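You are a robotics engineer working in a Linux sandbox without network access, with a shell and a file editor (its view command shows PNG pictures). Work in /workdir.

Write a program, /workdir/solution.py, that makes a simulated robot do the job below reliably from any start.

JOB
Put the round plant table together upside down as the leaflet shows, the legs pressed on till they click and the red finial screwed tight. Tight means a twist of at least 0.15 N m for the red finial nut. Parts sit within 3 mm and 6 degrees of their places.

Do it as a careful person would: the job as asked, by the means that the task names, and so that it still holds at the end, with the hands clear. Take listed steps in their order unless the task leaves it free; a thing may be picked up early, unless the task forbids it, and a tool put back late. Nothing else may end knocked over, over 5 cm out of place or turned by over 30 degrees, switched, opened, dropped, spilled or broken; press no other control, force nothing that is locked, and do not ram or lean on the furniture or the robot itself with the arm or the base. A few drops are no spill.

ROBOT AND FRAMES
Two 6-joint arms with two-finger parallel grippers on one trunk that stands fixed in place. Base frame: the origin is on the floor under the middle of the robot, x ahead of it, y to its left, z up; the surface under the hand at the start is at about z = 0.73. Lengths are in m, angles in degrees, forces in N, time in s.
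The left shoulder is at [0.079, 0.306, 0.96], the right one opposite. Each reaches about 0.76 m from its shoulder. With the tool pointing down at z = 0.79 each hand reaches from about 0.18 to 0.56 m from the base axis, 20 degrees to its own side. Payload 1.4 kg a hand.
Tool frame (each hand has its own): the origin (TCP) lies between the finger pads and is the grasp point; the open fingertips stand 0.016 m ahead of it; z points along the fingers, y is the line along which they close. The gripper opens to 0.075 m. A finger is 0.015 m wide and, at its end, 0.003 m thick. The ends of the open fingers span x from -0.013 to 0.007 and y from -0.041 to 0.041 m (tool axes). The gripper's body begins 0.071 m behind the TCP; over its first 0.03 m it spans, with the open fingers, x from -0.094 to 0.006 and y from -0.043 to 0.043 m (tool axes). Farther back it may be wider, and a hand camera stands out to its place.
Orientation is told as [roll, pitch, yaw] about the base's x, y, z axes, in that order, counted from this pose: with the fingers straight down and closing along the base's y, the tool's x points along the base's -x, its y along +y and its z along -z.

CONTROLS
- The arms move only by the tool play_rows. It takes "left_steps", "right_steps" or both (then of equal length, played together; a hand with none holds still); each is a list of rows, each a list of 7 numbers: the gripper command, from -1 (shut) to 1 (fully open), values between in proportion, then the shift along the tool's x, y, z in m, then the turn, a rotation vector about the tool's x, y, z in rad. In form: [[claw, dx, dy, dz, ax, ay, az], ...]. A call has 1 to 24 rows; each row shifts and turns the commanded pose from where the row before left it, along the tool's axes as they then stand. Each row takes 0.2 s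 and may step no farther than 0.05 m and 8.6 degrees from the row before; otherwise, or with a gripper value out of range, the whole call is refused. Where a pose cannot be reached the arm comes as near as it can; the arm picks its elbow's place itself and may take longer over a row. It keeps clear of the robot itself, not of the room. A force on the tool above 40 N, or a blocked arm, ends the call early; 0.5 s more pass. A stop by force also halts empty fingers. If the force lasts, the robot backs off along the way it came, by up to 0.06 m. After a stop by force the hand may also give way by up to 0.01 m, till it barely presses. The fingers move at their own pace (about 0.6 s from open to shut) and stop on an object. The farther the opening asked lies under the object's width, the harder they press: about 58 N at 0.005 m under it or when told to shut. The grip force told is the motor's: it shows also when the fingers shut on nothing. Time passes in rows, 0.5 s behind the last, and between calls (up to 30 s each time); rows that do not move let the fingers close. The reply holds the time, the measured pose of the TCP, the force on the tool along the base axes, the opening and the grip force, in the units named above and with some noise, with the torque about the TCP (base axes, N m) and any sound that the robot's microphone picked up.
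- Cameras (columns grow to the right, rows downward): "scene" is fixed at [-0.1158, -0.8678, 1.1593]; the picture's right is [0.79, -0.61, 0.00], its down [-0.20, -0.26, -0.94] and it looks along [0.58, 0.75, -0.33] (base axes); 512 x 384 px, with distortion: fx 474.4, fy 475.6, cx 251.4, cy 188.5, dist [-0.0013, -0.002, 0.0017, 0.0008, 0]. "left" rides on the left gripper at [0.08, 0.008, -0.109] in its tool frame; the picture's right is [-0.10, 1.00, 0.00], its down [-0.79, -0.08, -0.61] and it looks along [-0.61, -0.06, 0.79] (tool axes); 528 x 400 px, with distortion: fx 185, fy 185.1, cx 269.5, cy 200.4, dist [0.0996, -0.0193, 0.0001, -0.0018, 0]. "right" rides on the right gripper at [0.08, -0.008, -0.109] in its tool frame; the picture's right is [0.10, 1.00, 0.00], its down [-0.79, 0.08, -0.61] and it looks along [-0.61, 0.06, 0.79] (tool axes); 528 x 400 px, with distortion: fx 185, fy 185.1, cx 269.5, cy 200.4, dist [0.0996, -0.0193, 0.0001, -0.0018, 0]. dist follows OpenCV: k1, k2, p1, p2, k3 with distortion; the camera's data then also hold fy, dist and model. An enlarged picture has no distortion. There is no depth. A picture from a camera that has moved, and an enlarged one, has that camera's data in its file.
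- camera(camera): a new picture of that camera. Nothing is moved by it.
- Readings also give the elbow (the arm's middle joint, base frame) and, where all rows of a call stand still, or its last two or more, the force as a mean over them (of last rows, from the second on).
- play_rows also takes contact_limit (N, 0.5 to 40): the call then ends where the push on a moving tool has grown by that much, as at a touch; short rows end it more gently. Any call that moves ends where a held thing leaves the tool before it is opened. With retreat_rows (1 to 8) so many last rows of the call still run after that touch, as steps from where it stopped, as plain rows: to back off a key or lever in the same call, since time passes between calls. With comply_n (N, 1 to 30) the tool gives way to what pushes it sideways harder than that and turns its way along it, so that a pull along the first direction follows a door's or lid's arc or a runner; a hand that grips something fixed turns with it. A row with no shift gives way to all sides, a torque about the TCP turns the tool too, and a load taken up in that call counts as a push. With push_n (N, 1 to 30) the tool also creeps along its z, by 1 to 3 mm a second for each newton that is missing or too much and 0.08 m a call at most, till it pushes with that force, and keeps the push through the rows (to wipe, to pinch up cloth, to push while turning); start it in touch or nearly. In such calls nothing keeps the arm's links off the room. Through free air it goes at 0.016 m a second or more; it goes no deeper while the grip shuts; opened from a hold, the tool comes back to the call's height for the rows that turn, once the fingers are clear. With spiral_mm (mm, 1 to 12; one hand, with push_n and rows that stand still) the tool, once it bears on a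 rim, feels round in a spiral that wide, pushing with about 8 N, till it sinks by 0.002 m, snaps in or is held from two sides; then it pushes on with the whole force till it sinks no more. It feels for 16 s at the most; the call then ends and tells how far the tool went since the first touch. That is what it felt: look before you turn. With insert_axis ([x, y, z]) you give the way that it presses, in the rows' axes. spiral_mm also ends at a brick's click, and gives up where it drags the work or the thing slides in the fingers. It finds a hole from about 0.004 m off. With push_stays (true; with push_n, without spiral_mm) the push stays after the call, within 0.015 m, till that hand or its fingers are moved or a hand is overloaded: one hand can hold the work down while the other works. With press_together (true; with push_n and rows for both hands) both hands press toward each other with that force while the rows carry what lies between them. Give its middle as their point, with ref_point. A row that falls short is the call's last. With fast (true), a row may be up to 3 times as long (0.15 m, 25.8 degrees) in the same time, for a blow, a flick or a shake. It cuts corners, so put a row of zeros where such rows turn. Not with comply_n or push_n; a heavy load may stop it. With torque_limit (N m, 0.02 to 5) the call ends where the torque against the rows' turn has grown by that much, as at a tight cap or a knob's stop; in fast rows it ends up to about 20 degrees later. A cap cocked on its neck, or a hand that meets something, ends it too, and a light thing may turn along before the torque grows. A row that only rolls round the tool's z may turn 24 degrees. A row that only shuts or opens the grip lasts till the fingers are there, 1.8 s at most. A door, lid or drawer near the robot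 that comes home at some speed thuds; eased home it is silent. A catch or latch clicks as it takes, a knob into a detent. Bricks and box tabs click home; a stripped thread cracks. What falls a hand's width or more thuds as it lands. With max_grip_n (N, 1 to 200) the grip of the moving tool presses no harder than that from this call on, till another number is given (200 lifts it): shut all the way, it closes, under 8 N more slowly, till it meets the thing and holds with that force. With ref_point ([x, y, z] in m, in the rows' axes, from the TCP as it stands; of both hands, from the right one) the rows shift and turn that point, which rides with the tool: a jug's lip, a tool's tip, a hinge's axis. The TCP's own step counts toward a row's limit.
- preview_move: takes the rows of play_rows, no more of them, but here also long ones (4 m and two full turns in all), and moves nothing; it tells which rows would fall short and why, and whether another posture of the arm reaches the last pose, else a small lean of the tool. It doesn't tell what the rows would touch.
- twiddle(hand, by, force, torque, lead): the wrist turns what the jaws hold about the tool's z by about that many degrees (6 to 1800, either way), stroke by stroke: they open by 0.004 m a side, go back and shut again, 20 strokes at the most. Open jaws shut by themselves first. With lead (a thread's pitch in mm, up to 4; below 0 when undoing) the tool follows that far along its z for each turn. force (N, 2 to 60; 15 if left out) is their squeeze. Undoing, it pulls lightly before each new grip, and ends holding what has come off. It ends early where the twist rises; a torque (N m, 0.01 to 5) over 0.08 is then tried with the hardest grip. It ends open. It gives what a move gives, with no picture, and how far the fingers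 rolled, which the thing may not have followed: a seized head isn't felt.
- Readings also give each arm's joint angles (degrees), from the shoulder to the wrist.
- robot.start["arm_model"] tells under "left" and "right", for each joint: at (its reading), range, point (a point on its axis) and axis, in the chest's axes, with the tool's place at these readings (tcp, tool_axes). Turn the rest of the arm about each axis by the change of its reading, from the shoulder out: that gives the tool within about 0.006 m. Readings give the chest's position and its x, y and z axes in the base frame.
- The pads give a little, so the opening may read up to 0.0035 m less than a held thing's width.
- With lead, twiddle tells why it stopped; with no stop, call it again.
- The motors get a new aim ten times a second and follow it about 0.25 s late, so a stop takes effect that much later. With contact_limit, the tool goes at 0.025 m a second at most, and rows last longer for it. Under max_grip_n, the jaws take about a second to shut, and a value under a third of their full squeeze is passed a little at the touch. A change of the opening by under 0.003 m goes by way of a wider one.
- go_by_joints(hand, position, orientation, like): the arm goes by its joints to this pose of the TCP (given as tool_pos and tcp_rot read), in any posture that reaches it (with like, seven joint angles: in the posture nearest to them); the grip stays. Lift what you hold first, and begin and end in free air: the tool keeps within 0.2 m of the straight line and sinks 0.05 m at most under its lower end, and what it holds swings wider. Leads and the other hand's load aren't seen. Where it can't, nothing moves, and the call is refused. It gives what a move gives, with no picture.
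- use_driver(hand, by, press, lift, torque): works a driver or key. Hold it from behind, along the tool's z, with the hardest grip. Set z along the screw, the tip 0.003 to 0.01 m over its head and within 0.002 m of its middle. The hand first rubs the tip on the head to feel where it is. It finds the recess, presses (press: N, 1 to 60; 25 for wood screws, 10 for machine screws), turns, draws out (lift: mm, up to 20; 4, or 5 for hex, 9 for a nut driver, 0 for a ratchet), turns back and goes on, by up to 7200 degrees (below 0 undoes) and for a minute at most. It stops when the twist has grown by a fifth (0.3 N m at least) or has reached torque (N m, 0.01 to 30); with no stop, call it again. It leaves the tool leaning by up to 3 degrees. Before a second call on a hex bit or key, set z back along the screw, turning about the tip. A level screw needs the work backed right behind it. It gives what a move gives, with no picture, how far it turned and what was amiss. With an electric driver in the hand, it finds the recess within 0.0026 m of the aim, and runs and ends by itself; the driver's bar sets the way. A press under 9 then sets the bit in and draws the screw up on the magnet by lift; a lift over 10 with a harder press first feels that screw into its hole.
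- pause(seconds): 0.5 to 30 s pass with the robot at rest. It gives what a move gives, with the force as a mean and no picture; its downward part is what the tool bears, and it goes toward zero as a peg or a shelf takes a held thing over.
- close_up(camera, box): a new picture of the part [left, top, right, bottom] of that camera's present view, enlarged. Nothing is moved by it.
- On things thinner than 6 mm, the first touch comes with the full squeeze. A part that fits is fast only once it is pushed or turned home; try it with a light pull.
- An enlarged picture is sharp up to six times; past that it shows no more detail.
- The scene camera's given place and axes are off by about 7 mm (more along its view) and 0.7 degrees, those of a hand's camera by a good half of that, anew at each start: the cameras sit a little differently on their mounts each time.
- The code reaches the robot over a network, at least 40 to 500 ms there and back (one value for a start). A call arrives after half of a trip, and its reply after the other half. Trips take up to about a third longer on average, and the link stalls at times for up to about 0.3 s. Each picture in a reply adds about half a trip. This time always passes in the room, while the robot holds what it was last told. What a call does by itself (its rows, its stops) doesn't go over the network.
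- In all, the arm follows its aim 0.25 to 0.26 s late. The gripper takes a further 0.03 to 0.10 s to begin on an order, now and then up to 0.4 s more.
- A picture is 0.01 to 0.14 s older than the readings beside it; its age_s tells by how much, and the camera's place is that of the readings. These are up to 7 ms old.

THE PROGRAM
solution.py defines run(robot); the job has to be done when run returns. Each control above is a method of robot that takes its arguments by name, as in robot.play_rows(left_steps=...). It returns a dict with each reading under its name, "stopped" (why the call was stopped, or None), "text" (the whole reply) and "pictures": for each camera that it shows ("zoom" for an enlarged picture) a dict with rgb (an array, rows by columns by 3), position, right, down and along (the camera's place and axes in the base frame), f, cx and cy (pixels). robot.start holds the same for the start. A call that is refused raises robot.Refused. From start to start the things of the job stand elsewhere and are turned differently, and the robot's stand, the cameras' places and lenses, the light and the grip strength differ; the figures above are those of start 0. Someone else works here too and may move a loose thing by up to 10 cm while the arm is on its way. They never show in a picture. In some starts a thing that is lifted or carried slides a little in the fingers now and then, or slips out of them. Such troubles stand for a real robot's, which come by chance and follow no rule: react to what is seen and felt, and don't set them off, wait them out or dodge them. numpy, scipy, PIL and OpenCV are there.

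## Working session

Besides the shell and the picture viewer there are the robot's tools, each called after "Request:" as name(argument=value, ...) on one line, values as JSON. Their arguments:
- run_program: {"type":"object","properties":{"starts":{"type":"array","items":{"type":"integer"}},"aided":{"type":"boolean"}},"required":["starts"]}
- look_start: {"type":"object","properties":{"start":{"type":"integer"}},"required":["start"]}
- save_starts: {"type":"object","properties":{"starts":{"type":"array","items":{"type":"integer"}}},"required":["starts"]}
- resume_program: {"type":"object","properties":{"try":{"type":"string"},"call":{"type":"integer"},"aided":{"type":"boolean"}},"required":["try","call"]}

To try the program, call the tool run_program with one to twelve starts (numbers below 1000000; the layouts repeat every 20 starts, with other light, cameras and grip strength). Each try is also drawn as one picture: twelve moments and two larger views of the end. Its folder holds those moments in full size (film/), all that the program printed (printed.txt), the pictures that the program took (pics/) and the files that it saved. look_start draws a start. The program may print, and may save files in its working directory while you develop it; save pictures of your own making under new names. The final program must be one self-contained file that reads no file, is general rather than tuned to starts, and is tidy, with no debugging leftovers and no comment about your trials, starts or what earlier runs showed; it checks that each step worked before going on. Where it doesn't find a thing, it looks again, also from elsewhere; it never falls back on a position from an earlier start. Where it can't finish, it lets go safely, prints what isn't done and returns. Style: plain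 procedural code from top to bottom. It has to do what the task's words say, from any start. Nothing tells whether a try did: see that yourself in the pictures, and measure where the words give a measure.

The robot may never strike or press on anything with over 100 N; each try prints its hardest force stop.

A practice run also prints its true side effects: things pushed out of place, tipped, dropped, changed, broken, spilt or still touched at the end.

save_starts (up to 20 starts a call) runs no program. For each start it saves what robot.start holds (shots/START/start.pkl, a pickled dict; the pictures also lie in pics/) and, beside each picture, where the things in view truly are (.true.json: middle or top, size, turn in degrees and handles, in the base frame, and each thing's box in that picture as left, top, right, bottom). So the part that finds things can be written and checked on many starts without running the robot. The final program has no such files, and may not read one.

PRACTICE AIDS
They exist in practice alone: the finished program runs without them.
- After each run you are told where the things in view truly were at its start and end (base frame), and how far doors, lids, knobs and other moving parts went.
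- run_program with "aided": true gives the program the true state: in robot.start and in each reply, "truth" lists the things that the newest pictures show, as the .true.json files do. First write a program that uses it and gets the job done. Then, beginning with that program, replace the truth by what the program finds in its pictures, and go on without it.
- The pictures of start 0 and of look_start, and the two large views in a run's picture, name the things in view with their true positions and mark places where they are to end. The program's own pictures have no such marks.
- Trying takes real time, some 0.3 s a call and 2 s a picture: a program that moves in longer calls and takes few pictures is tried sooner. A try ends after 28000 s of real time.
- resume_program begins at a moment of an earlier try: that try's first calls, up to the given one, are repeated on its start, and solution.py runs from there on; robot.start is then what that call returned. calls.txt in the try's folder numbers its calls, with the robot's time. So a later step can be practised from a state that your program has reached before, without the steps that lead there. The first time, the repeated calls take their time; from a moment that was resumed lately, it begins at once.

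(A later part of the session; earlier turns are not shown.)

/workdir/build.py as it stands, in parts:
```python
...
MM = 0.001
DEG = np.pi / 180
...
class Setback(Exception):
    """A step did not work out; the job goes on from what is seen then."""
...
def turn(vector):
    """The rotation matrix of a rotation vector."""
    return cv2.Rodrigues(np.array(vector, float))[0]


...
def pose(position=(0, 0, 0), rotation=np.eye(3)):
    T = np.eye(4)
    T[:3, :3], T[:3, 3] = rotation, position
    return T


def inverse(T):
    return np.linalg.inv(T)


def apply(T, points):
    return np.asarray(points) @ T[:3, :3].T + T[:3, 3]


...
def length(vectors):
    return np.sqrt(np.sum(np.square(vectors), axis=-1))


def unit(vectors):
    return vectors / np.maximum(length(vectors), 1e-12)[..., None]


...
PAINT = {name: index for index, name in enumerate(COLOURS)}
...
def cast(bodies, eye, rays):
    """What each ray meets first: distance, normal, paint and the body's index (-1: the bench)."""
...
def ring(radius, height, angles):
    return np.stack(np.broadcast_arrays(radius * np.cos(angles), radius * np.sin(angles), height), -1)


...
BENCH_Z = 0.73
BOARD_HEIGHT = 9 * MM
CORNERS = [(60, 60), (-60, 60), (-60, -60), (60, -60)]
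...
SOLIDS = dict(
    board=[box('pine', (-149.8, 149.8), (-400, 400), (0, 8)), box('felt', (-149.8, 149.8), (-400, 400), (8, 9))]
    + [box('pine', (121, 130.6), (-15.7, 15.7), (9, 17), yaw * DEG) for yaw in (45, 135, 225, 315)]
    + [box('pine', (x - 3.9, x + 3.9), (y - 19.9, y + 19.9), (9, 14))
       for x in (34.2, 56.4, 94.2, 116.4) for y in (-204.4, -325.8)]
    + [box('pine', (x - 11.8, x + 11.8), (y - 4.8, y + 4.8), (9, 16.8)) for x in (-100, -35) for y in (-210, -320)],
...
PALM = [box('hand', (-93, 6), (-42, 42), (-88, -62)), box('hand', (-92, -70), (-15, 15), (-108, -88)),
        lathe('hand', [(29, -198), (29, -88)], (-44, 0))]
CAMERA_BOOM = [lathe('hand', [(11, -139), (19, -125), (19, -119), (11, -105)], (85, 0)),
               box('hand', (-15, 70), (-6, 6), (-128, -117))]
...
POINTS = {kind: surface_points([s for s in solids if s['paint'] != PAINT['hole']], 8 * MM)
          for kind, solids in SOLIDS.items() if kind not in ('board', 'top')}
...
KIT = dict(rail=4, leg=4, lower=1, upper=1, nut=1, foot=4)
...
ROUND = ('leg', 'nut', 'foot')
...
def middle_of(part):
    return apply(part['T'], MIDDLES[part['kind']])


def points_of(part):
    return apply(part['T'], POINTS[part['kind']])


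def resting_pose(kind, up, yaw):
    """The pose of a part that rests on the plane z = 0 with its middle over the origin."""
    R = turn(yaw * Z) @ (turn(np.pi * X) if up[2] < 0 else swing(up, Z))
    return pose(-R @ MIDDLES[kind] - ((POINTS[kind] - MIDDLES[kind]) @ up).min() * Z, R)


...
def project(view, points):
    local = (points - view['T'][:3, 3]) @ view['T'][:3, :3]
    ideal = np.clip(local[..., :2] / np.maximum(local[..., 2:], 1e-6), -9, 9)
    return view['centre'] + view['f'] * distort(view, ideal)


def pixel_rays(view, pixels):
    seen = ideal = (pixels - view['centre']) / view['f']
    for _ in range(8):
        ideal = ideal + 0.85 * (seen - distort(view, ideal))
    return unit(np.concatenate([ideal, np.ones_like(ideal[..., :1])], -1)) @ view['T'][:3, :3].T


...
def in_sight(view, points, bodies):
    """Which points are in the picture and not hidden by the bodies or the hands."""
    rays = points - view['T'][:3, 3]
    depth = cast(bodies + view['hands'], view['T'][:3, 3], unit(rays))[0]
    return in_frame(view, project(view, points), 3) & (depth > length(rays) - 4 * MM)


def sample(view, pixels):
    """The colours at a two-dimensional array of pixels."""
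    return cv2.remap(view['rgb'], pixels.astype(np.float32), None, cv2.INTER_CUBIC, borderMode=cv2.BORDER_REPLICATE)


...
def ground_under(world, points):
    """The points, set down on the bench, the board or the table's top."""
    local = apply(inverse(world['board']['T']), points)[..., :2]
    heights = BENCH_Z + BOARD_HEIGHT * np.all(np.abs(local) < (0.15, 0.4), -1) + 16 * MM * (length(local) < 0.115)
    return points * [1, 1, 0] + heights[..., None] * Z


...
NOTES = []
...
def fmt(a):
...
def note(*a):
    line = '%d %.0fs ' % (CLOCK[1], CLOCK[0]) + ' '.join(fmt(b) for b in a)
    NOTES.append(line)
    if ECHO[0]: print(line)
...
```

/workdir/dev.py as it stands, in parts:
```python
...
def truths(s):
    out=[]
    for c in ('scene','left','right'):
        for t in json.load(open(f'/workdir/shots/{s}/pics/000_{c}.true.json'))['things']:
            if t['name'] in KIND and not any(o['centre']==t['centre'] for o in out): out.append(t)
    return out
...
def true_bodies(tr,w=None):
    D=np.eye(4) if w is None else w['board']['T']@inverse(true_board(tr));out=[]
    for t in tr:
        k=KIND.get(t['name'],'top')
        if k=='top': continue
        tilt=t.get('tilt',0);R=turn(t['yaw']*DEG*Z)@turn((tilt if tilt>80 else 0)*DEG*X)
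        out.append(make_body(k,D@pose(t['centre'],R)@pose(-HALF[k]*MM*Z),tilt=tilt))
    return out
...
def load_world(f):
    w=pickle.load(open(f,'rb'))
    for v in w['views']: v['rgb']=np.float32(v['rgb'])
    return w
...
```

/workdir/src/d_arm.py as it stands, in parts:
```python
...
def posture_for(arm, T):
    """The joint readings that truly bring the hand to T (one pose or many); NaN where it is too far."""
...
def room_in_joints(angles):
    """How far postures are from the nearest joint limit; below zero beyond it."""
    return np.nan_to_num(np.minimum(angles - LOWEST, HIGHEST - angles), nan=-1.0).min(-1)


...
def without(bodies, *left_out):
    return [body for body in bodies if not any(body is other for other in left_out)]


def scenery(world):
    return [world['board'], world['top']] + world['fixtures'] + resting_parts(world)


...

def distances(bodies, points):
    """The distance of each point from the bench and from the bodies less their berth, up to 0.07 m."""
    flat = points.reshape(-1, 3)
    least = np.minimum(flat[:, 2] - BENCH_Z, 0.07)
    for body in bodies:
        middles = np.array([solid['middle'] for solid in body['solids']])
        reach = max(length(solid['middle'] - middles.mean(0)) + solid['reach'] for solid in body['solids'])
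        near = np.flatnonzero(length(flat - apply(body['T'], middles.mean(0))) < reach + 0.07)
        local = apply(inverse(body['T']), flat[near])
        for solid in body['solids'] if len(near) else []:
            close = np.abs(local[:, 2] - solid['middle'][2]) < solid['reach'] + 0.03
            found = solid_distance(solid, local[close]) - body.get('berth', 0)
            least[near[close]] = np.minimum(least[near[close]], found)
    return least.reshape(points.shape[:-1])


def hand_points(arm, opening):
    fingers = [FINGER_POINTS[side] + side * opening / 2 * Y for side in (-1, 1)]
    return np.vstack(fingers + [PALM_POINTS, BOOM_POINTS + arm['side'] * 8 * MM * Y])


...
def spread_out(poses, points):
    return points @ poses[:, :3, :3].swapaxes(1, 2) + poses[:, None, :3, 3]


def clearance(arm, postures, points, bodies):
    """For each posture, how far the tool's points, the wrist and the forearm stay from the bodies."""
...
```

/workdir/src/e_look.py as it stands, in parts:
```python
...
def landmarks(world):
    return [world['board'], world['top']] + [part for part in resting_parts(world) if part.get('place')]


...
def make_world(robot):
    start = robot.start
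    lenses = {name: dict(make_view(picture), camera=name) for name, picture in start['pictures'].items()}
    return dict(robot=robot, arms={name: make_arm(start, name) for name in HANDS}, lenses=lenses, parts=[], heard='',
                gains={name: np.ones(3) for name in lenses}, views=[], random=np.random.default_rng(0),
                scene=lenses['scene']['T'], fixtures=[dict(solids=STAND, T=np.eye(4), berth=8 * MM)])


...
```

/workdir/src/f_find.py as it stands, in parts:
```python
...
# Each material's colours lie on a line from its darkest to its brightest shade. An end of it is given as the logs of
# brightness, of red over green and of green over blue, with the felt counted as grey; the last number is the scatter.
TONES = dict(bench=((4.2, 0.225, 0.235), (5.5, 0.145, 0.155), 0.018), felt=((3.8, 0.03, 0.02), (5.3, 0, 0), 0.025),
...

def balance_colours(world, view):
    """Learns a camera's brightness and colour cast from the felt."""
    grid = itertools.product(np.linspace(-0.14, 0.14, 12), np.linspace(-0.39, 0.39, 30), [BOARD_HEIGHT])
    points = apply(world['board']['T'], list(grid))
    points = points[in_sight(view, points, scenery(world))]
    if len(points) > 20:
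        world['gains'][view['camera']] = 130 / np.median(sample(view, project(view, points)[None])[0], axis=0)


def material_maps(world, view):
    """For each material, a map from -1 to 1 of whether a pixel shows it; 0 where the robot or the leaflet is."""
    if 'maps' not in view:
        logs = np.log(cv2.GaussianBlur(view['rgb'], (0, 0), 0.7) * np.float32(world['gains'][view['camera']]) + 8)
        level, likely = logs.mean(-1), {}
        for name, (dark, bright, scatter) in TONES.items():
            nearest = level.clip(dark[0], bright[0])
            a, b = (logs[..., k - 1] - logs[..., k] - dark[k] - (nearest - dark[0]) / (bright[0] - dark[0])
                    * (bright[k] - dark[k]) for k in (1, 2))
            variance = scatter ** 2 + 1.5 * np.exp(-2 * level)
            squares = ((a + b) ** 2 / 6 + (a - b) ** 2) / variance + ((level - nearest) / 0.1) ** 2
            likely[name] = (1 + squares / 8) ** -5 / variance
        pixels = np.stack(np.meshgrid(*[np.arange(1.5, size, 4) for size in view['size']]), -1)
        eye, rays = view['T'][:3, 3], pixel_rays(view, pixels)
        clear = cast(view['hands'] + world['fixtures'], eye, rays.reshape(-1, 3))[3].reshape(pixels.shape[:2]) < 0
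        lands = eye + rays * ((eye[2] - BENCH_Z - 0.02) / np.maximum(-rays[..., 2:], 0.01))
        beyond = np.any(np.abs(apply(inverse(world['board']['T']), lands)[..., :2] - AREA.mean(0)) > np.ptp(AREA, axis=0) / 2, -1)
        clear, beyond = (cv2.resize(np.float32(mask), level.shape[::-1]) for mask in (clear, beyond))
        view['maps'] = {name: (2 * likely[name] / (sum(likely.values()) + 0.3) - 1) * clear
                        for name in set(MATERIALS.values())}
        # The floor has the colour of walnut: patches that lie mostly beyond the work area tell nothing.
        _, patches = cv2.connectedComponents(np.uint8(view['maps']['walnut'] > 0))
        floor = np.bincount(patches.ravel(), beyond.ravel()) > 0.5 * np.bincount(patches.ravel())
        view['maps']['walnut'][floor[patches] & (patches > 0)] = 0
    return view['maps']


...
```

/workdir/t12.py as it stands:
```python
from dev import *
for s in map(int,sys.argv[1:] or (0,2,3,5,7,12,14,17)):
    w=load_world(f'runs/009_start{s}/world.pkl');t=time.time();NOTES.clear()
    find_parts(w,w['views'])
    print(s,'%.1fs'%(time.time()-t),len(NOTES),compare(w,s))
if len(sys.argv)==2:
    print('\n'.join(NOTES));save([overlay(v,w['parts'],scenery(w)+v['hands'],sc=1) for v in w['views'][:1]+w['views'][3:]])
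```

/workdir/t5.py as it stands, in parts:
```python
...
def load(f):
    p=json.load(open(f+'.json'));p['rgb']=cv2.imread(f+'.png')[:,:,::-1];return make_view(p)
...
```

View /workdir/v/m.png

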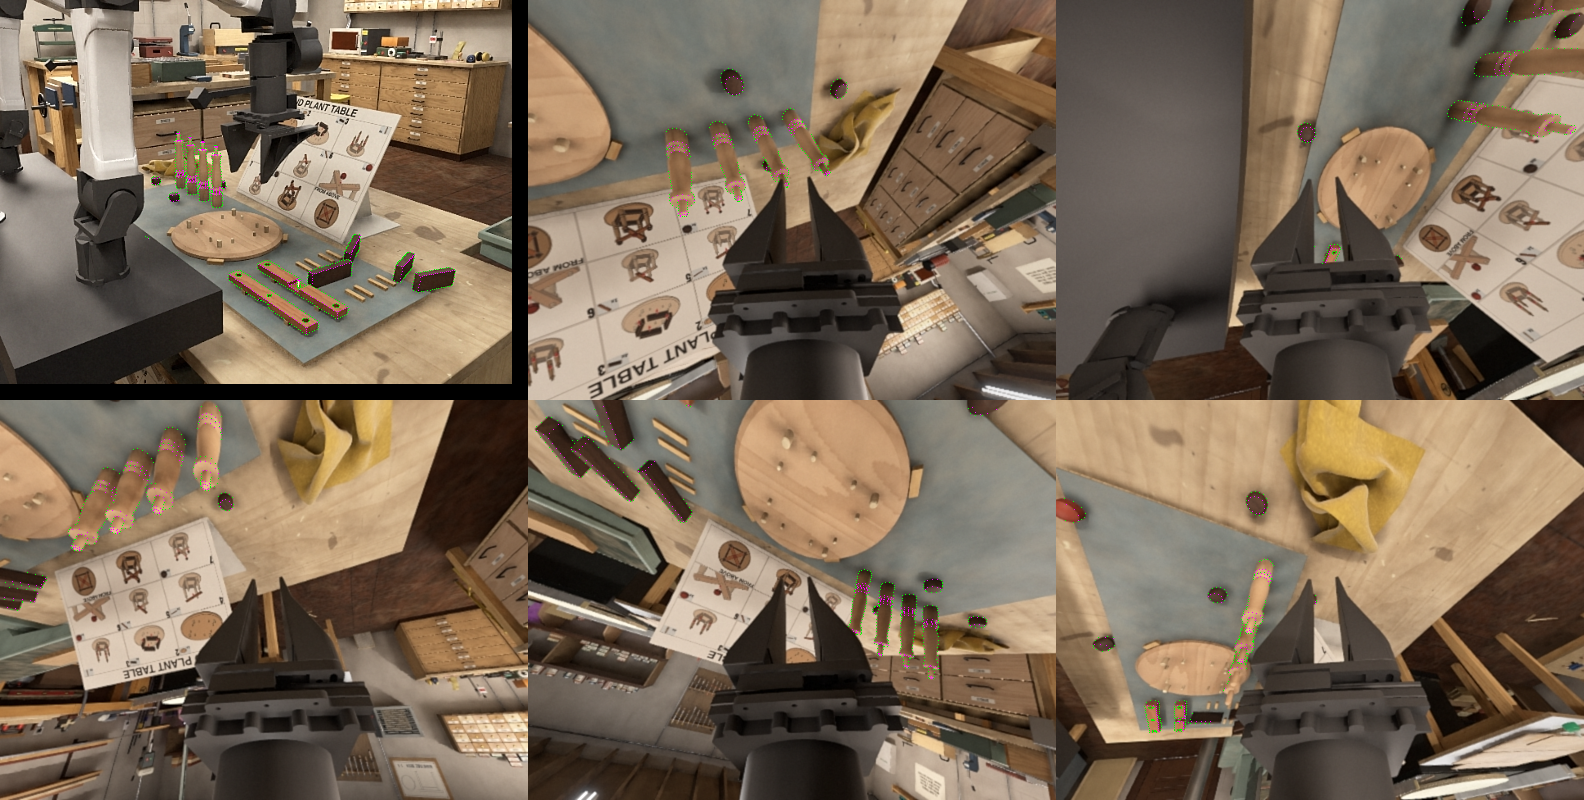

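```bash
cd /workdir && cat > src/g_plan.py <<'EOF'


# ------------------------------------------------------------------------------------------------ planning the grips

PINCH = np.array([-2, 0, 9]) * MM
STAND_OFF = 0.06
LIFT = 0.04

# Where the pads may take a part: the point (mm), the axis along which they close, the width there (mm) and a cost.
STRETCHER_PINCHES = [((x, 0, z), Y, 24, (x - 28) / 60 + (z - 10) / 15) for x in (28, 48, 68) for z in (10, 12.5)]
PINCHES = dict(rail=[((x, 0, z), Y, 13, x / 70 + (z - 18) / 15) for x in (0, 20, 36) for z in (18, 24)]
               + [((x, y, 15), Z, 30, x / 120) for x in (0, 20, 36) for y in (-6, 6)],
               leg=[((0, 0, 128), Y, 24, 0), ((0, 0, 70), Y, 26, 0.5)],
               lower=STRETCHER_PINCHES, upper=STRETCHER_PINCHES,
               nut=[((0, 0, z), Y, 25, abs(z - 9) / 20) for z in (5, 7.5, 10.5, 13)],
               foot=[((0, 0, z), Y, 28, abs(z - 10) / 20) for z in (6.3, 8.3, 11.3, 13.3)])

# A long part swings into line as the pads close on it, so the hand may take it askew: (lean, turn) in degrees.
SKEWS = [(0, 0)] + [(way * lean, way * yaw) for way in (-1, 1) for lean, yaw in ((8, 0), (16, 0), (0, 18), (0, 30), (0, 42))]


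def grips_on(kind):
    """All grips on a kind of part: the tool's poses in the part's frame, the widths and the costs."""
    grips = []
    body = [dict(solids=PALM + CAMERA_BOOM, T=np.eye(4))]
    for (point, axis, width, cost), angle in itertools.product(PINCHES[kind], np.arange(0, 360, 7.5) * DEG):
        for closing in (axis,) if kind in ROUND else (axis, -axis):
            along = turn(angle * axis) @ X
            T = pose(np.array(point) * MM, np.column_stack([np.cross(closing, along), closing, along])) @ pose(-PINCH)
            if distances(body, apply(inverse(T), POINTS[kind]), floor=-1).min() > 6 * MM:
                grips.append((T, width * MM, cost))
    return [np.array(column) for column in zip(*grips)]


def symmetries(kind):
    return np.array([pose(rotation=turn(angle * Z)) for angle in np.arange(0, 360, 15 if kind in ROUND else 180) * DEG])


def skewed(tools, skew):
    """Tool poses, leaned sideways and turned about their pinch points."""
    pinches, lean = spread_out(tools, PINCH[None])[:, 0], skew[0] * DEG
    axes = unit(np.cross(tools[:, :3, 1], Z))
    cross = np.cross(np.eye(3), axes[:, None])
    moved = tools.copy()
    moved[:, :3, :3] = turn(skew[1] * DEG * Z) @ (np.eye(3) + np.sin(lean) * cross + (1 - np.cos(lean)) * cross @ cross) @ tools[:, :3, :3]
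    moved[:, :3, 3] = pinches - moved[:, :3, :3] @ PINCH
    return moved


def strain(arm, tools):
    """What speaks against these tool poses: a strong tilt, and joints near their limits (inf beyond them)."""
    costs = np.full(len(tools), np.inf)
    likely = (tools[:, 2, 2] < -0.2) & (np.abs(tools[:, 2, 1]) < 0.55) & (length(tools[:, :2, 3] - arm['base'][:2]) < 0.74)
    room = room_in_joints(posture_for(arm, tools[likely]))
    costs[likely] = np.where(room > 2 * DEG, 0.8 * (1 + tools[likely, 2, 2]) + np.maximum(1 - room / (16 * DEG), 0) ** 2, np.inf)
    return costs


def crowding(arm, tools, opening, part, bodies):
    """What speaks against these tool poses for being near to things, also on the ways in and up (inf for a touch)."""
    costs, points = np.zeros(len(tools)), hand_points(arm, opening)
    for back, up in ((0, 0), (0, 0.006), (0, LIFT), (STAND_OFF, 0), (0, LIFT / 2), (0.015, 0), (0.035, 0)):
        left = np.flatnonzero(np.isfinite(costs))
        postures = posture_for(arm, pose(up * Z) @ tools[left] @ pose(-back * Z))
        costs[left[room_in_joints(postures) < 0.5 * DEG]] = np.inf
        postures, left = postures[np.isfinite(costs[left])], np.flatnonzero(np.isfinite(costs))
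        if len(left):
            gaps = clearance(arm, postures, points, bodies + [part] * (back + up == 0))
            wanted = 0.007 + 0.1 * (back + up)
            costs[left] += np.where(gaps > MM, 0.5 * (back + up > 0) * np.maximum(1 - gaps / wanted, 0) ** 2, np.inf)
    return costs


def free_spots(world, part, count):
    """Poses on the bare felt in which a part may be set down between two grips."""
    kind, random = part['kind'], world['random']
    ups = dict(rail=(Z, X, X, Y), leg=(Z,), lower=(Z,), upper=(Z,)).get(kind, (Z, X, X, X, -Z))
    poses = np.array([pose((*random.uniform((-0.13, -0.38), (0.13, 0.38)), BOARD_HEIGHT))
                      @ resting_pose(kind, ups[k % len(ups)], random.uniform(0, 2 * np.pi)) for k in range(12 * count)])
    poses = world['board']['T'] @ poses[np.all(np.abs(spread_out(poses, POINTS[kind])[..., :2]) < (0.135, 0.385), (1, 2))]
    bodies = without(scenery(world), part, world['board']) + [dict(world['board'], solids=SOLIDS['board'][2:])]
    return list(poses[distances(bodies, spread_out(poses, POINTS[kind]), floor=0).min(1) > 0.015][:count])


def cheapest_route(costs, first, hops):
    """The cheapest chain of (station, grip) pairs that ends at station 0, and its cost.

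    costs[station, grip] is the cost of taking or leaving the part there; first[grip] that of getting it into the hand.
    """
    onward, layers = np.where(np.arange(len(costs)) == 0, 0, np.inf), []
    for _ in range(hops):
        leaving = costs + onward[:, None]
        taking = costs + leaving.min(0)
        layers.append((leaving.argmin(0), taking.argmin(1)))
        onward = np.concatenate([[0], taking.min(1)[1:]])
    totals = first + leaving.min(0)
    grip = totals.argmin()
    route = [(layers.pop()[0][grip], grip)]
    while route[-1][0] and layers:
        stations, grips = layers.pop()
        grip = grips[route[-1][0]]
        route += [(route[-1][0], grip), (stations[grip], grip)]
    return route, totals.min()


def plan_moves(world, part, goal, spots):
    """How to get a part from where it is to the goal, if need be by setting it down on some of the spots.

    Returns the cost and the steps; each tells the arm, its tool's pose, the opening and the part's pose.
    """
    kind, arms = part['kind'], list(world['arms'].values())
    grips, widths, prices = grips_on(kind)
    holder = next((arm for arm in arms if arm['held'] is part), None)
    if holder:
        grips[0], widths[0], prices[0] = inverse(holder['grip']), holder['opening'] + 2 * MM, 0
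    variants, bodies = symmetries(kind) @ grips[:, None], without(scenery(world), part)
    skews = [] if holder else SKEWS[:1] if kind in ROUND else SKEWS
    stations = [(T, SKEWS[0]) for T in [goal] + spots] + [(part['T'], skew) for skew in skews]
    tips = np.array([(6.5, 0, 15.5), (-6.2, 0, 15.5), (-92, 0, -52), (104, 0, -119)]) * MM

    def rate(station, arm, chosen):
        T, skew = stations[station]
        tools = skewed((T @ variants[chosen]).reshape(-1, 4, 4), skew)
        above = spread_out(tools, tips)[..., 2].min(1) > ground_under(world, apply(T, POINTS[kind]))[:, 2].min() + 1.5 * MM
        costs = np.full(len(tools), np.inf)
        costs[above] = 1 + strain(arm, tools[above]) * (1 if station else 2) + length(skew) / 25
        return tools, costs.reshape(-1, variants.shape[1]) + prices[chosen, None]

    costs = np.array([np.concatenate([rate(station, arm, slice(None))[1].min(1) for arm in arms])
                      for station in range(len(stations))], np.float32)
    unchecked, steps, count = np.ones(costs.shape, np.float32), {}, 1 + len(spots)
    for attempt in range(1500):
        guessed = costs + unchecked * (0.05 + 0.005 * attempt)
        if holder:
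            first = np.where(np.arange(costs.shape[1]) == len(grips) * (holder is arms[1]), 0, np.inf)
        else:
            first = guessed[count:].min(0)
        route, total = cheapest_route(guessed[:count], first, 4 if spots else 1)
        if not holder:
            route.insert(0, (count + guessed[count:, route[0][1]].argmin(), route[0][1]))
        doubtful = [pair for pair in (route[0], route[-1], *route) if unchecked[pair]]
        if np.isinf(total):
            break
        if not doubtful:
            note('plan', kind, total, attempt, [(steps[p]['arm']['name'], int(np.arccos(-steps[p]['tool'][2, 2]) / DEG), stations[p[0]][1], float(costs[p])) for p in route])  # DEV
            return total, [steps[pair] for pair in route]
        station, column = doubtful[0]
        arm, grip = arms[column // len(grips)], column % len(grips)
        (T, skew), (tools, (found,)) = stations[station], rate(station, arm, [grip])
        opening, usable = widths[grip] + (12 + 0.7 * length(skew)) * MM, np.isfinite(found)
        found[usable] += crowding(arm, tools[usable], opening, dict(part, T=T), bodies)
        costs[station, column], unchecked[station, column] = found.min(), 0
        steps[station, column] = dict(arm=arm, tool=tools[found.argmin()], opening=opening, width=widths[grip], T=T,
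                                      grip=inverse(variants[grip, found.argmin()]), skew=length(skew) * DEG)
    return np.inf, []


def next_step(world, part, goal):
    """The next thing to do with a part on its way to the goal: where to take it or, once held, where to leave it."""
    cost, steps = plan_moves(world, part, goal, [])
    for count in (120, 300):
        if cost > 4 + len(steps) if count == 120 else not steps:
            cost, steps = plan_moves(world, part, goal, part.get('via', []) + free_spots(world, part, count))
    if not steps:
        raise Setback('no grip leads the %s to its place' % part['kind'])
    part['via'] = [step['T'] for step in steps[1:-1]]
    return steps[0]


def places_for(world, kind):
    """The poses in which the parts of a kind may sit in the finished table."""
    if kind == 'rail':
        local = [pose(rotation=turn(k * 90 * DEG * Z)) @ pose((0.06, 0, 0.016), turn(90 * DEG * Z)) for k in range(4)]
    elif kind in ('leg', 'foot'):
        local = [pose(np.array([*at, 16 if kind == 'leg' else 163]) * MM) for at in CORNERS]
    elif kind == 'nut':
        local = [pose(0.163 * Z)]
    else:
        local = [pose(0.151 * Z, turn(yaw * DEG * Z)) for yaw in (45, 135)]
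    return [world['top']['T'] @ T for T in local]


def next_place(world, part):
    """The free place for a part that lies farthest from the arm nearest to it, so that nothing gets walled in."""
    taken = [other['place'] for other in world['parts'] if 'place' in other]
    free = [T for T in places_for(world, part['kind']) if not any(np.allclose(T, place) for place in taken)]
    base = min((arm['base'] for arm in world['arms'].values()), key=lambda base: length(base - middle_of(part)))
    return max(free, key=lambda T: length(T[:3, 3] - base) + 0.001 * abs(T[:3, 1] @ unit(T[:3, 3] - base)))
EOF
python3 - <<'EOF'
import re
p='/workdir/src/d_arm.py';s=open(p).read()
s=s.replace('''def distances(bodies, points):''','''def distances(bodies, points, floor=BENCH_Z):''').replace("np.minimum(flat[:, 2] - BENCH_Z, 0.07)","np.minimum(flat[:, 2] - floor, 0.07)")
open(p,'w').write(s)
p='/workdir/src/e_look.py';s=open(p).read()
s=s.replace("if part.get('place')]","if 'place' in part]").replace("views=[], random","views=[], unknown=[], random")
open(p,'w').write(s)
EOF
cat > t14.py <<'EOF'
from dev import *
W=pickle.load(open('W.pkl','rb'))
for s in map(int,sys.argv[1:]):
    w=W[s];w['unknown']=[];w.setdefault('random',np.random.default_rng(0));w['parts']=true_bodies(truths(s),w);out=[];t0=time.time()
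    for p in w['parts']:
        if p['tilt']<80:
            g=ground_under(w,points_of(p))[:,2].max()
            if p['T'][2,3]<g: p['T'][2,3]=g
    for kind in KIT:
        for p in sorted([p for p in w['parts'] if p['kind']==kind],key=lambda p:min(length(middle_of(p)-a['base']) for a in w['arms'].values())):
            goal=next_place(w,p);NOTES.clear();t=time.time()
            try:
                st=next_step(w,p,goal);txt=NOTES[-1][10:].replace('[0 0] ','').replace('right','R').replace('left','L')
            except Setback as e: txt='FAIL '+kind
            if len(sys.argv)==2 or 'FAIL' in txt or txt.count('[')>3 or float(txt.split()[1])>4: print(s,fmt(middle_of(p)),txt,'%.1fs'%(time.time()-t))
            p.update(T=goal,place=goal)
    print(s,'total %.0fs'%(time.time()-t0))
EOF
python3 t14.py 0
```

```text
0 (441.3 -359.8 754.0) rail 2 2 [[R 0 1] [R 0 1]] 0.3s
0 (546.6 -319.4 754.0) rail 2.02 2 [[R 7 1.01] [R 7 1.01]] 0.3s
0 (576.0 -419.6 754.0) rail 2.08 2 [[R 14 1.03] [R 14 1.05]] 0.3s
0 (577.6 -480.6 754.0) rail 2.18 2 [[R 22 1.06] [R 22 1.12]] 0.3s
0 (492.0 263.0 816.1) leg 2.5 2 [[L 37 1.17] [L 37 1.33]] 0.1s
0 (491.6 201.0 816.1) leg 2.18 2 [[L 22 1.06] [L 22 1.12]] 0.1s
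0 (491.3 139.0 816.1) leg 2.18 2 [[L 22 1.06] [L 22 1.12]] 0.1s
0 (490.9 77.0 816.1) leg 2.05 2 [[L 7 1.04] [L 7 1.01]] 0.1s
0 (368.3 -356.3 755.5) lower 2 2 [[R 0 1] [R 0 1]] 0.2s
0 (303.3 -355.9 753.0) upper 2.06 2 [[R 7 1.01] [R 7 1.05]] 0.2s
0 (261.0 263.3 748.0) nut 2.34 3 [[L 22 1.14] [L 22 1.2]] 0.1s
0 (243.4 -15.6 748.8) foot 2.21 2 [[R 14 1.09] [R 14 1.12]] 0.1s
0 (424.5 178.4 749.0) foot 2.45 2 [[R 30 1.17] [R 30 1.28]] 0.1s
0 (462.6 359.1 740.0) foot 2.45 4 [[L 30 1.17] [L 30 1.28]] 0.2s
0 (595.7 213.3 740.0) foot 2.21 2 [[L 14 1.09] [L 14 1.12]] 0.1s
0 total 3s
```

```bash
cd /workdir && export OMP_NUM_THREADS=1 OPENBLAS_NUM_THREADS=1; (python3 t14.py 1 2 3 4 5 6 7 8 9 > v/a.txt 2>&1 & python3 t14.py 10 11 12 13 14 15 16 17 18 19 > v/b.txt 2>&1; wait); cat v/a.txt v/b.txt
```

```text
1 (592.9 259.0 740.0) foot 5.69 12 [[L 37 1.26] [L 52 1.4] [R 52 1.64] [R 37 1.4]] 1.2s
1 total 4s
2 (418.2 -528.4 736.0) rail 7.27 248 [[R 37 1.17] [R 52 1.31] [R 0 1] [R 0 1] [L 37 1.17] [L 52 1.63]] 4.2s
2 total 7s
3 (527.2 -515.4 736.0) rail 7.67 208 [[R 37 [0 30] 2.55] [R 52 1.95] [L 45 1.71] [L 45 1.47]] 3.9s
3 (574.6 -424.6 736.0) FAIL rail 13.3s
3 (205.2 -261.2 739.0) lower 4.84 589 [[R 22 [0 42] 3.72] [R 22 1.12]] 3.7s
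3 total 23s
4 total 3s
5 (320.9 -322.5 736.0) rail 5.28 5 [[R 37 1.17] [R 52 1.31] [R 52 1.39] [R 37 1.41]] 1.5s
5 (632.0 -476.3 754.0) rail 2.83 2 [[R 38 [-8 0] 1.5] [R 37 1.33]] 0.3s
5 (687.0 -330.5 736.0) FAIL rail 4.0s
5 (317.2 88.4 739.0) nut 5.42 5 [[L 37 1.24] [L 52 1.39] [R 52 1.39] [R 37 1.41]] 1.0s
5 (463.6 351.5 740.0) foot 5.76 18 [[L 37 1.25] [L 52 1.46] [L 29 1.17] [L 60 1.87]] 1.3s
5 (673.2 19.3 740.0) FAIL foot 3.2s
5 total 13s
6 total 3s
7 (680.5 3.3 745.0) rail 6.22 36 [[L 40 [16 0] 3.45] [L 37 2.77]] 2.2s
7 total 5s
8 total 3s
9 total 3s
10 (604.2 -370.2 745.0) rail 2.33 2 [[R 7 [-8 0] 1.33] [R 0 1]] 0.3s
10 total 3s
11 (208.1 -341.0 745.0) rail 2.46 14 [[R 10 [8 0] 1.44] [R 7 1.01]] 0.4s
11 total 3s
12 (721.3 -379.5 745.0) rail 3.28 2 [[R 52 [-8 0] 1.65] [R 52 1.63]] 0.3s
12 total 3s
13 total 2s
14 (580.1 -494.1 736.0) rail 7.13 84 [[R 37 [0 18] 2.09] [R 52 1.68] [R 37 1.45] [R 52 1.91]] 2.1s
14 (586.1 -107.0 736.0) rail 6.99 102 [[R 30 [0 -18] 2.44] [R 59 1.7] [L 37 1.17] [L 52 1.68]] 2.3s
14 (580.0 22.0 736.0) rail 6.84 83 [[R 37 1.89] [R 52 1.31] [R 59 2.03] [R 30 1.61]] 2.2s
14 total 8s
15 (591.9 -478.9 736.0) rail 7.02 93 [[R 30 1.36] [R 59 1.74] [R 37 1.45] [R 52 2.46]] 2.6s
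15 total 5s
16 (583.7 -481.0 745.0) rail 2.33 2 [[R 7 [-8 0] 1.33] [R 0 1]] 0.3s
16 total 3s
17 (632.8 759.3 748.0) FAIL nut 2.9s
17 total 6s
18 total 3s
19 (576.5 -339.8 736.0) FAIL rail 16.4s
19 total 19s
```

```bash
cd /workdir && python3 - <<'EOF'
import pickle
st,log=pickle.load(open('runs/009_start0/log.pkl','rb'))
for n,k,r,t in log[:7]:
    print(n,'%.2f'%t,[x for x in r.keys()][:30] if n=='play_rows' else '', list(r['pictures']))
print(log[4][2]['text'])
EOF
cat > t15.py <<'EOF'
from dev import *
import collections
acc=collections.defaultdict(list)
for s in (0,2,3,5,7,12,14,17):
    w=load_world(f'runs/009_start{s}/world.pkl')
    P=[p for p in true_bodies(truths(s),w) if p['tilt']<3];w['parts']=true_bodies(truths(s),w)
    for v in w['views']:
        logs=np.log(cv2.GaussianBlur(v['rgb'],(0,0),0.7)*np.float32(w['gains'][v['camera']])+8)
        px=np.stack(np.meshgrid(np.arange(0,v['size'][0],2.),np.arange(0,v['size'][1],2.)),-1)
        B=scenery(w)+v['hands'];d,n,paint,own=cast(B,v['T'][:3,3],pixel_rays(v,px).reshape(-1,3))
        kind=np.array([b.get('kind','x') if b.get('tilt',0)<3 else 'x' for b in B]+['x'])[own]
        for name,m in dict(top=(kind=='top')&(paint==PAINT['beech']),felt=paint==PAINT['felt'],leg=kind=='leg',rail=kind=='rail',foot=kind=='foot',cherry=(kind!='x')&(paint==PAINT['cherry']),nut=kind=='nut').items():
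            m=cv2.erode(np.uint8(m.reshape(px.shape[:2])),np.ones((3,3)))>0
            if m.sum()>3:
                l=logs[::2,::2][m];acc[s,v['camera'],name].append(np.c_[l.mean(1),l[:,0]-l[:,1],l[:,1]-l[:,2]])
    for c in ('scene','left','right'):
        print(s,c[0],fmt(w['gains'][c]/1000),' | '.join('%s %.2f %d %d'%(n[:4],*(np.median(np.vstack(acc[s,c,n]),0)*[1,1000,1000])) for n in ('felt','top','leg','rail','foot','cherry') if acc[s,c,n]))
EOF
python3 t15.py
```

```text
close_up 1.65  ['zoom']
close_up 1.41  ['zoom']
go_by_joints 1.38  []
go_by_joints 0.97  []
play_rows 2.83 ['stopped', 'text', 'clock', 'left_tool_pos', 'left_tcp_rot', 'left_wrist_force', 'left_ft_torque', 'left_opening', 'left_grip_force', 'left_joint angles', 'left_elbow', 'right_tool_pos', 'right_tcp_rot', 'right_wrist_force', 'right_ft_torque', 'right_opening', 'right_grip_force', 'right_joint angles', 'right_elbow', "left joints allow a turn about the tool's z of", 'chest position', 'chest axes', 'pictures'] []
camera 2.33  ['left']
play_rows 3.12 ['stopped', 'text', 'clock', 'left_tool_pos', 'left_tcp_rot', 'left_wrist_force', 'left_ft_torque', 'left_opening', 'left_grip_force', 'left_joint angles', 'left_elbow', 'right_tool_pos', 'right_tcp_rot', 'right_wrist_force', 'right_ft_torque', 'right_opening', 'right_grip_force', 'right_joint angles', 'right_elbow', "left joints allow a turn about the tool's z of", 'chest position', 'chest axes', 'pictures'] []
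clock: 7.0
left_tool_pos: [0.4137, 0.1878, 0.9661]
left_tcp_rot: [21.3, -16.2, -0.9]
left_wrist_force: [-3.1, 2.5, -1.7]
left_ft_torque: [-0.08, -0.05, -0.05]
left_opening: 0.0196
left_grip_force: 0.0
left_joint angles: [26.2, 25.3, 0.0, 77.9, 71.6, 116.1, 27.1]
left_elbow: [0.1788, 0.241, 1.199]
right_tool_pos: [0.3087, -0.2926, 0.9579]
right_tcp_rot: [0.5, -0.6, 0.0]
right_wrist_force: [0.3, -0.4, -0.4]
right_ft_torque: [0.0, -0.03, -0.03]
right_opening: 0.075
right_grip_force: 0.0
right_joint angles: [1.2, 4.2, 0.0, 105.1, 70.1, 89.5, 1.2]
right_elbow: [0.0989, -0.2989, 1.2231]
left joints allow a turn about the tool's z of: [150.0, -90.0]
chest position: [0.0001, -0.0, 0.9602]
chest axes: [[1.0, 0.0, 0.0], [0.0, 1.0, 0.0], [0.0, 0.0, 1.0]]
0 s (1.0 1.1 1.2) felt 5.02 -34 -51 | top 5.18 189 143 | leg 4.89 245 216 | rail 3.78 307 183 | foot 3.88 295 135 | cher 4.99 361 242
0 l (1.1 1.1 1.2) felt 4.97 -14 -2 | top 5.18 216 205 | leg 4.78 276 279 | rail 3.92 340 223 | foot 4.23 295 162 | cher 4.97 392 292
0 r (1.0 1.1 1.2) felt 4.99 -37 -25 | top 5.14 191 181 | leg 4.82 240 239 | rail 4.37 236 106 | foot 4.00 260 124 | cher 4.99 364 283
2 s (0.9 0.9 1.0) felt 4.97 -24 -14 | top 5.08 179 166 | leg 4.73 244 240 | rail 3.74 316 202 | foot 4.34 150 76 | cher 4.59 376 291
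2 l (0.9 1.0 1.0) felt 4.95 -18 3 | top 5.18 205 200 | leg 4.67 265 286 | rail 3.90 297 202 | foot 4.27 264 148 | cher 4.90 365 275
2 r (1.0 1.0 1.1) felt 5.04 -37 -8 | top 5.14 186 195 | leg 4.80 244 256 | rail 4.25 259 146 | foot 4.09 242 127 | cher 5.00 350 274
3 s (0.9 0.9 0.9) felt 4.99 -18 -6 | top 5.08 188 184 | leg 4.76 251 255 | rail 3.74 323 211 | foot 3.97 251 129 | cher 3.94 504 444
3 l (1.1 1.0 1.0) felt 5.04 -2 2 | top 5.25 214 207 | leg 4.81 279 273 | rail 3.86 333 208 | foot 4.27 283 138 | cher 4.66 435 333
3 r (0.9 0.9 0.9) felt 4.97 -26 -1 | top 5.11 186 199 | leg 4.82 242 259 | rail 3.77 312 203 | foot 4.20 246 131 | cher 4.54 391 291
5 s (0.8 0.8 0.8) felt 4.95 -18 -9 | top 5.06 184 167 | leg 4.74 247 249 | rail 4.34 232 116 | foot 3.95 253 118 | cher 4.90 345 262
5 l (1.0 0.9 1.0) felt 4.97 3 -6 | top 5.14 226 189 | leg 4.76 280 268 | rail 3.86 329 211 | foot 4.09 280 144 | cher 4.91 409 300
5 r (1.0 1.0 1.0) felt 4.98 -20 -9 | top 5.13 201 194 | leg 4.83 250 254 | rail 3.90 304 212 | foot 4.21 236 121 | cher 4.94 381 305
7 s (1.3 1.2 1.3) felt 4.86 -35 -16 | top 5.32 171 165 | leg 4.64 259 276 | rail 3.58 316 220 | foot 4.10 218 104 | cher 5.05 348 262
7 l (1.1 1.0 1.1) felt 4.88 -18 -26 | top 5.21 204 167 | leg 4.58 274 264 | rail 3.59 310 181 | foot 4.28 243 97 | cher 5.01 357 237
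7 r (1.2 1.2 1.3) felt 4.97 -49 -36 | top 5.26 182 165 | leg 4.83 234 231 | rail 3.97 342 269 | foot 4.24 254 126 | cher 4.95 384 302
12 s (0.9 0.9 1.0) felt 4.93 -22 -4 | top 5.09 161 146 | leg 4.66 248 260 | rail 3.67 319 255 | foot 3.83 234 157 | cher 4.88 334 248
12 l (1.0 1.0 1.1) felt 4.92 -24 7 | top 5.10 209 210 | leg 4.77 260 282 | rail 3.83 344 260 | foot 4.31 273 154 | cher 4.65 407 330
12 r (0.9 1.0 1.1) felt 4.91 -45 -7 | top 5.12 180 196 | leg 4.76 235 261 | rail 4.23 248 147 | foot 4.03 247 143 | cher 4.88 363 299
14 s (1.0 1.0 1.1) felt 4.98 -24 -7 | top 5.12 203 188 | leg 4.70 260 274 | foot 3.95 258 152
14 l (1.1 1.0 1.1) felt 4.86 -10 -2 | top 5.07 228 206 | leg 4.66 281 282 | foot 4.25 270 128 | cher 4.73 419 309
14 r (1.0 1.0 1.1) felt 4.98 -21 -7 | top 5.12 220 209 | leg 4.75 266 267 | foot 4.26 253 121 | cher 4.78 416 323
17 s (1.0 1.0 1.1) felt 4.91 -28 -14 | top 5.30 166 160 | leg 4.84 228 246 | rail 3.82 294 212 | foot 4.13 270 118 | cher 5.00 323 225
17 l (1.2 1.2 1.2) felt 4.97 -20 -19 | top 5.34 215 192 | leg 5.04 267 255 | rail 4.58 272 125 | foot 4.35 273 117 | cher 5.06 376 270
17 r (1.0 1.0 1.0) felt 5.01 -29 -32 | top 5.27 185 158 | leg 4.93 249 232 | rail 3.98 299 155 | foot 4.44 239 96 | cher 5.03 372 279
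```

```bash
cd /workdir && python3 - <<'EOF'
p='/workdir/src/f_find.py';s=open(p).read()
a=s.index('def balance_colours');b=s.index('def material_maps')
s=s[:a]+'''def colour_balance(world, view):
    """The gains that take out a camera's brightness and colour cast, learnt when it first sees the table's top."""
    if view['camera'] not in world['gains']:
        rings = ring(np.array([[0.03], [0.07], [0.1]]), 0.016, np.arange(0, 360, 12) * DEG)
        points = apply(world['top']['T'], rings.reshape(-1, 3))
        points = points[in_sight(view, points, scenery(world))]
        if len(points) < 30:
            return world['gains'].get('scene', np.ones(3))
        world['gains'][view['camera']] = TOP_COLOUR / np.median(sample(view, project(view, points)[None])[0], axis=0)
    return world['gains'][view['camera']]


'''+s[b:]
s=s.replace("np.float32(world['gains'][view['camera']])","np.float32(colour_balance(world, view))")
s=s.replace("with the felt counted as grey;","where the table's top has TOP_COLOUR;").replace("\nAREA =","TOP_COLOUR = np.array([209, 167, 135])\n\nAREA =")
open(p,'w').write(s)
p='/workdir/src/e_look.py';s=open(p).read()
s=s.replace("gains={name: np.ones(3) for name in lenses}","gains={}").replace("        balance_colours(world, view)","        colour_balance(world, view)")
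open(p,'w').write(s)
p='/workdir/t12.py';s=open(p).read()
s=s.replace("t=time.time();","t=time.time();w['gains']={};")
open(p,'w').write(s)
EOF
python3 t12.py
```

```text
0 6.4s 15 foot(243,-15) e2 T3/28
2 5.9s 18 foot(293,375) e1 T8/0; MISS rail(256,-185); foot(567,112) e1 T14/24; nut(564,57) e2 T11/30
3 7.8s 28 foot(565,217) e3 T4/50; rail(574,-424) e3 T74/90
5 6.1s 15 foot(463,351) e1 T8/180; nut(317,88) e4 T1/180
7 6.2s 15 
12 5.1s 15 MISS leg(588,266)
14 4.7s 14 rail(580,21) e10 T83/90; MISS leg(485,265)
17 7.4s 28 MISS foot(354,585); MISS rail(227,246); FALSE rail<130.8 48.8 751.4 yaw 90.0 tilt 111.5>
```

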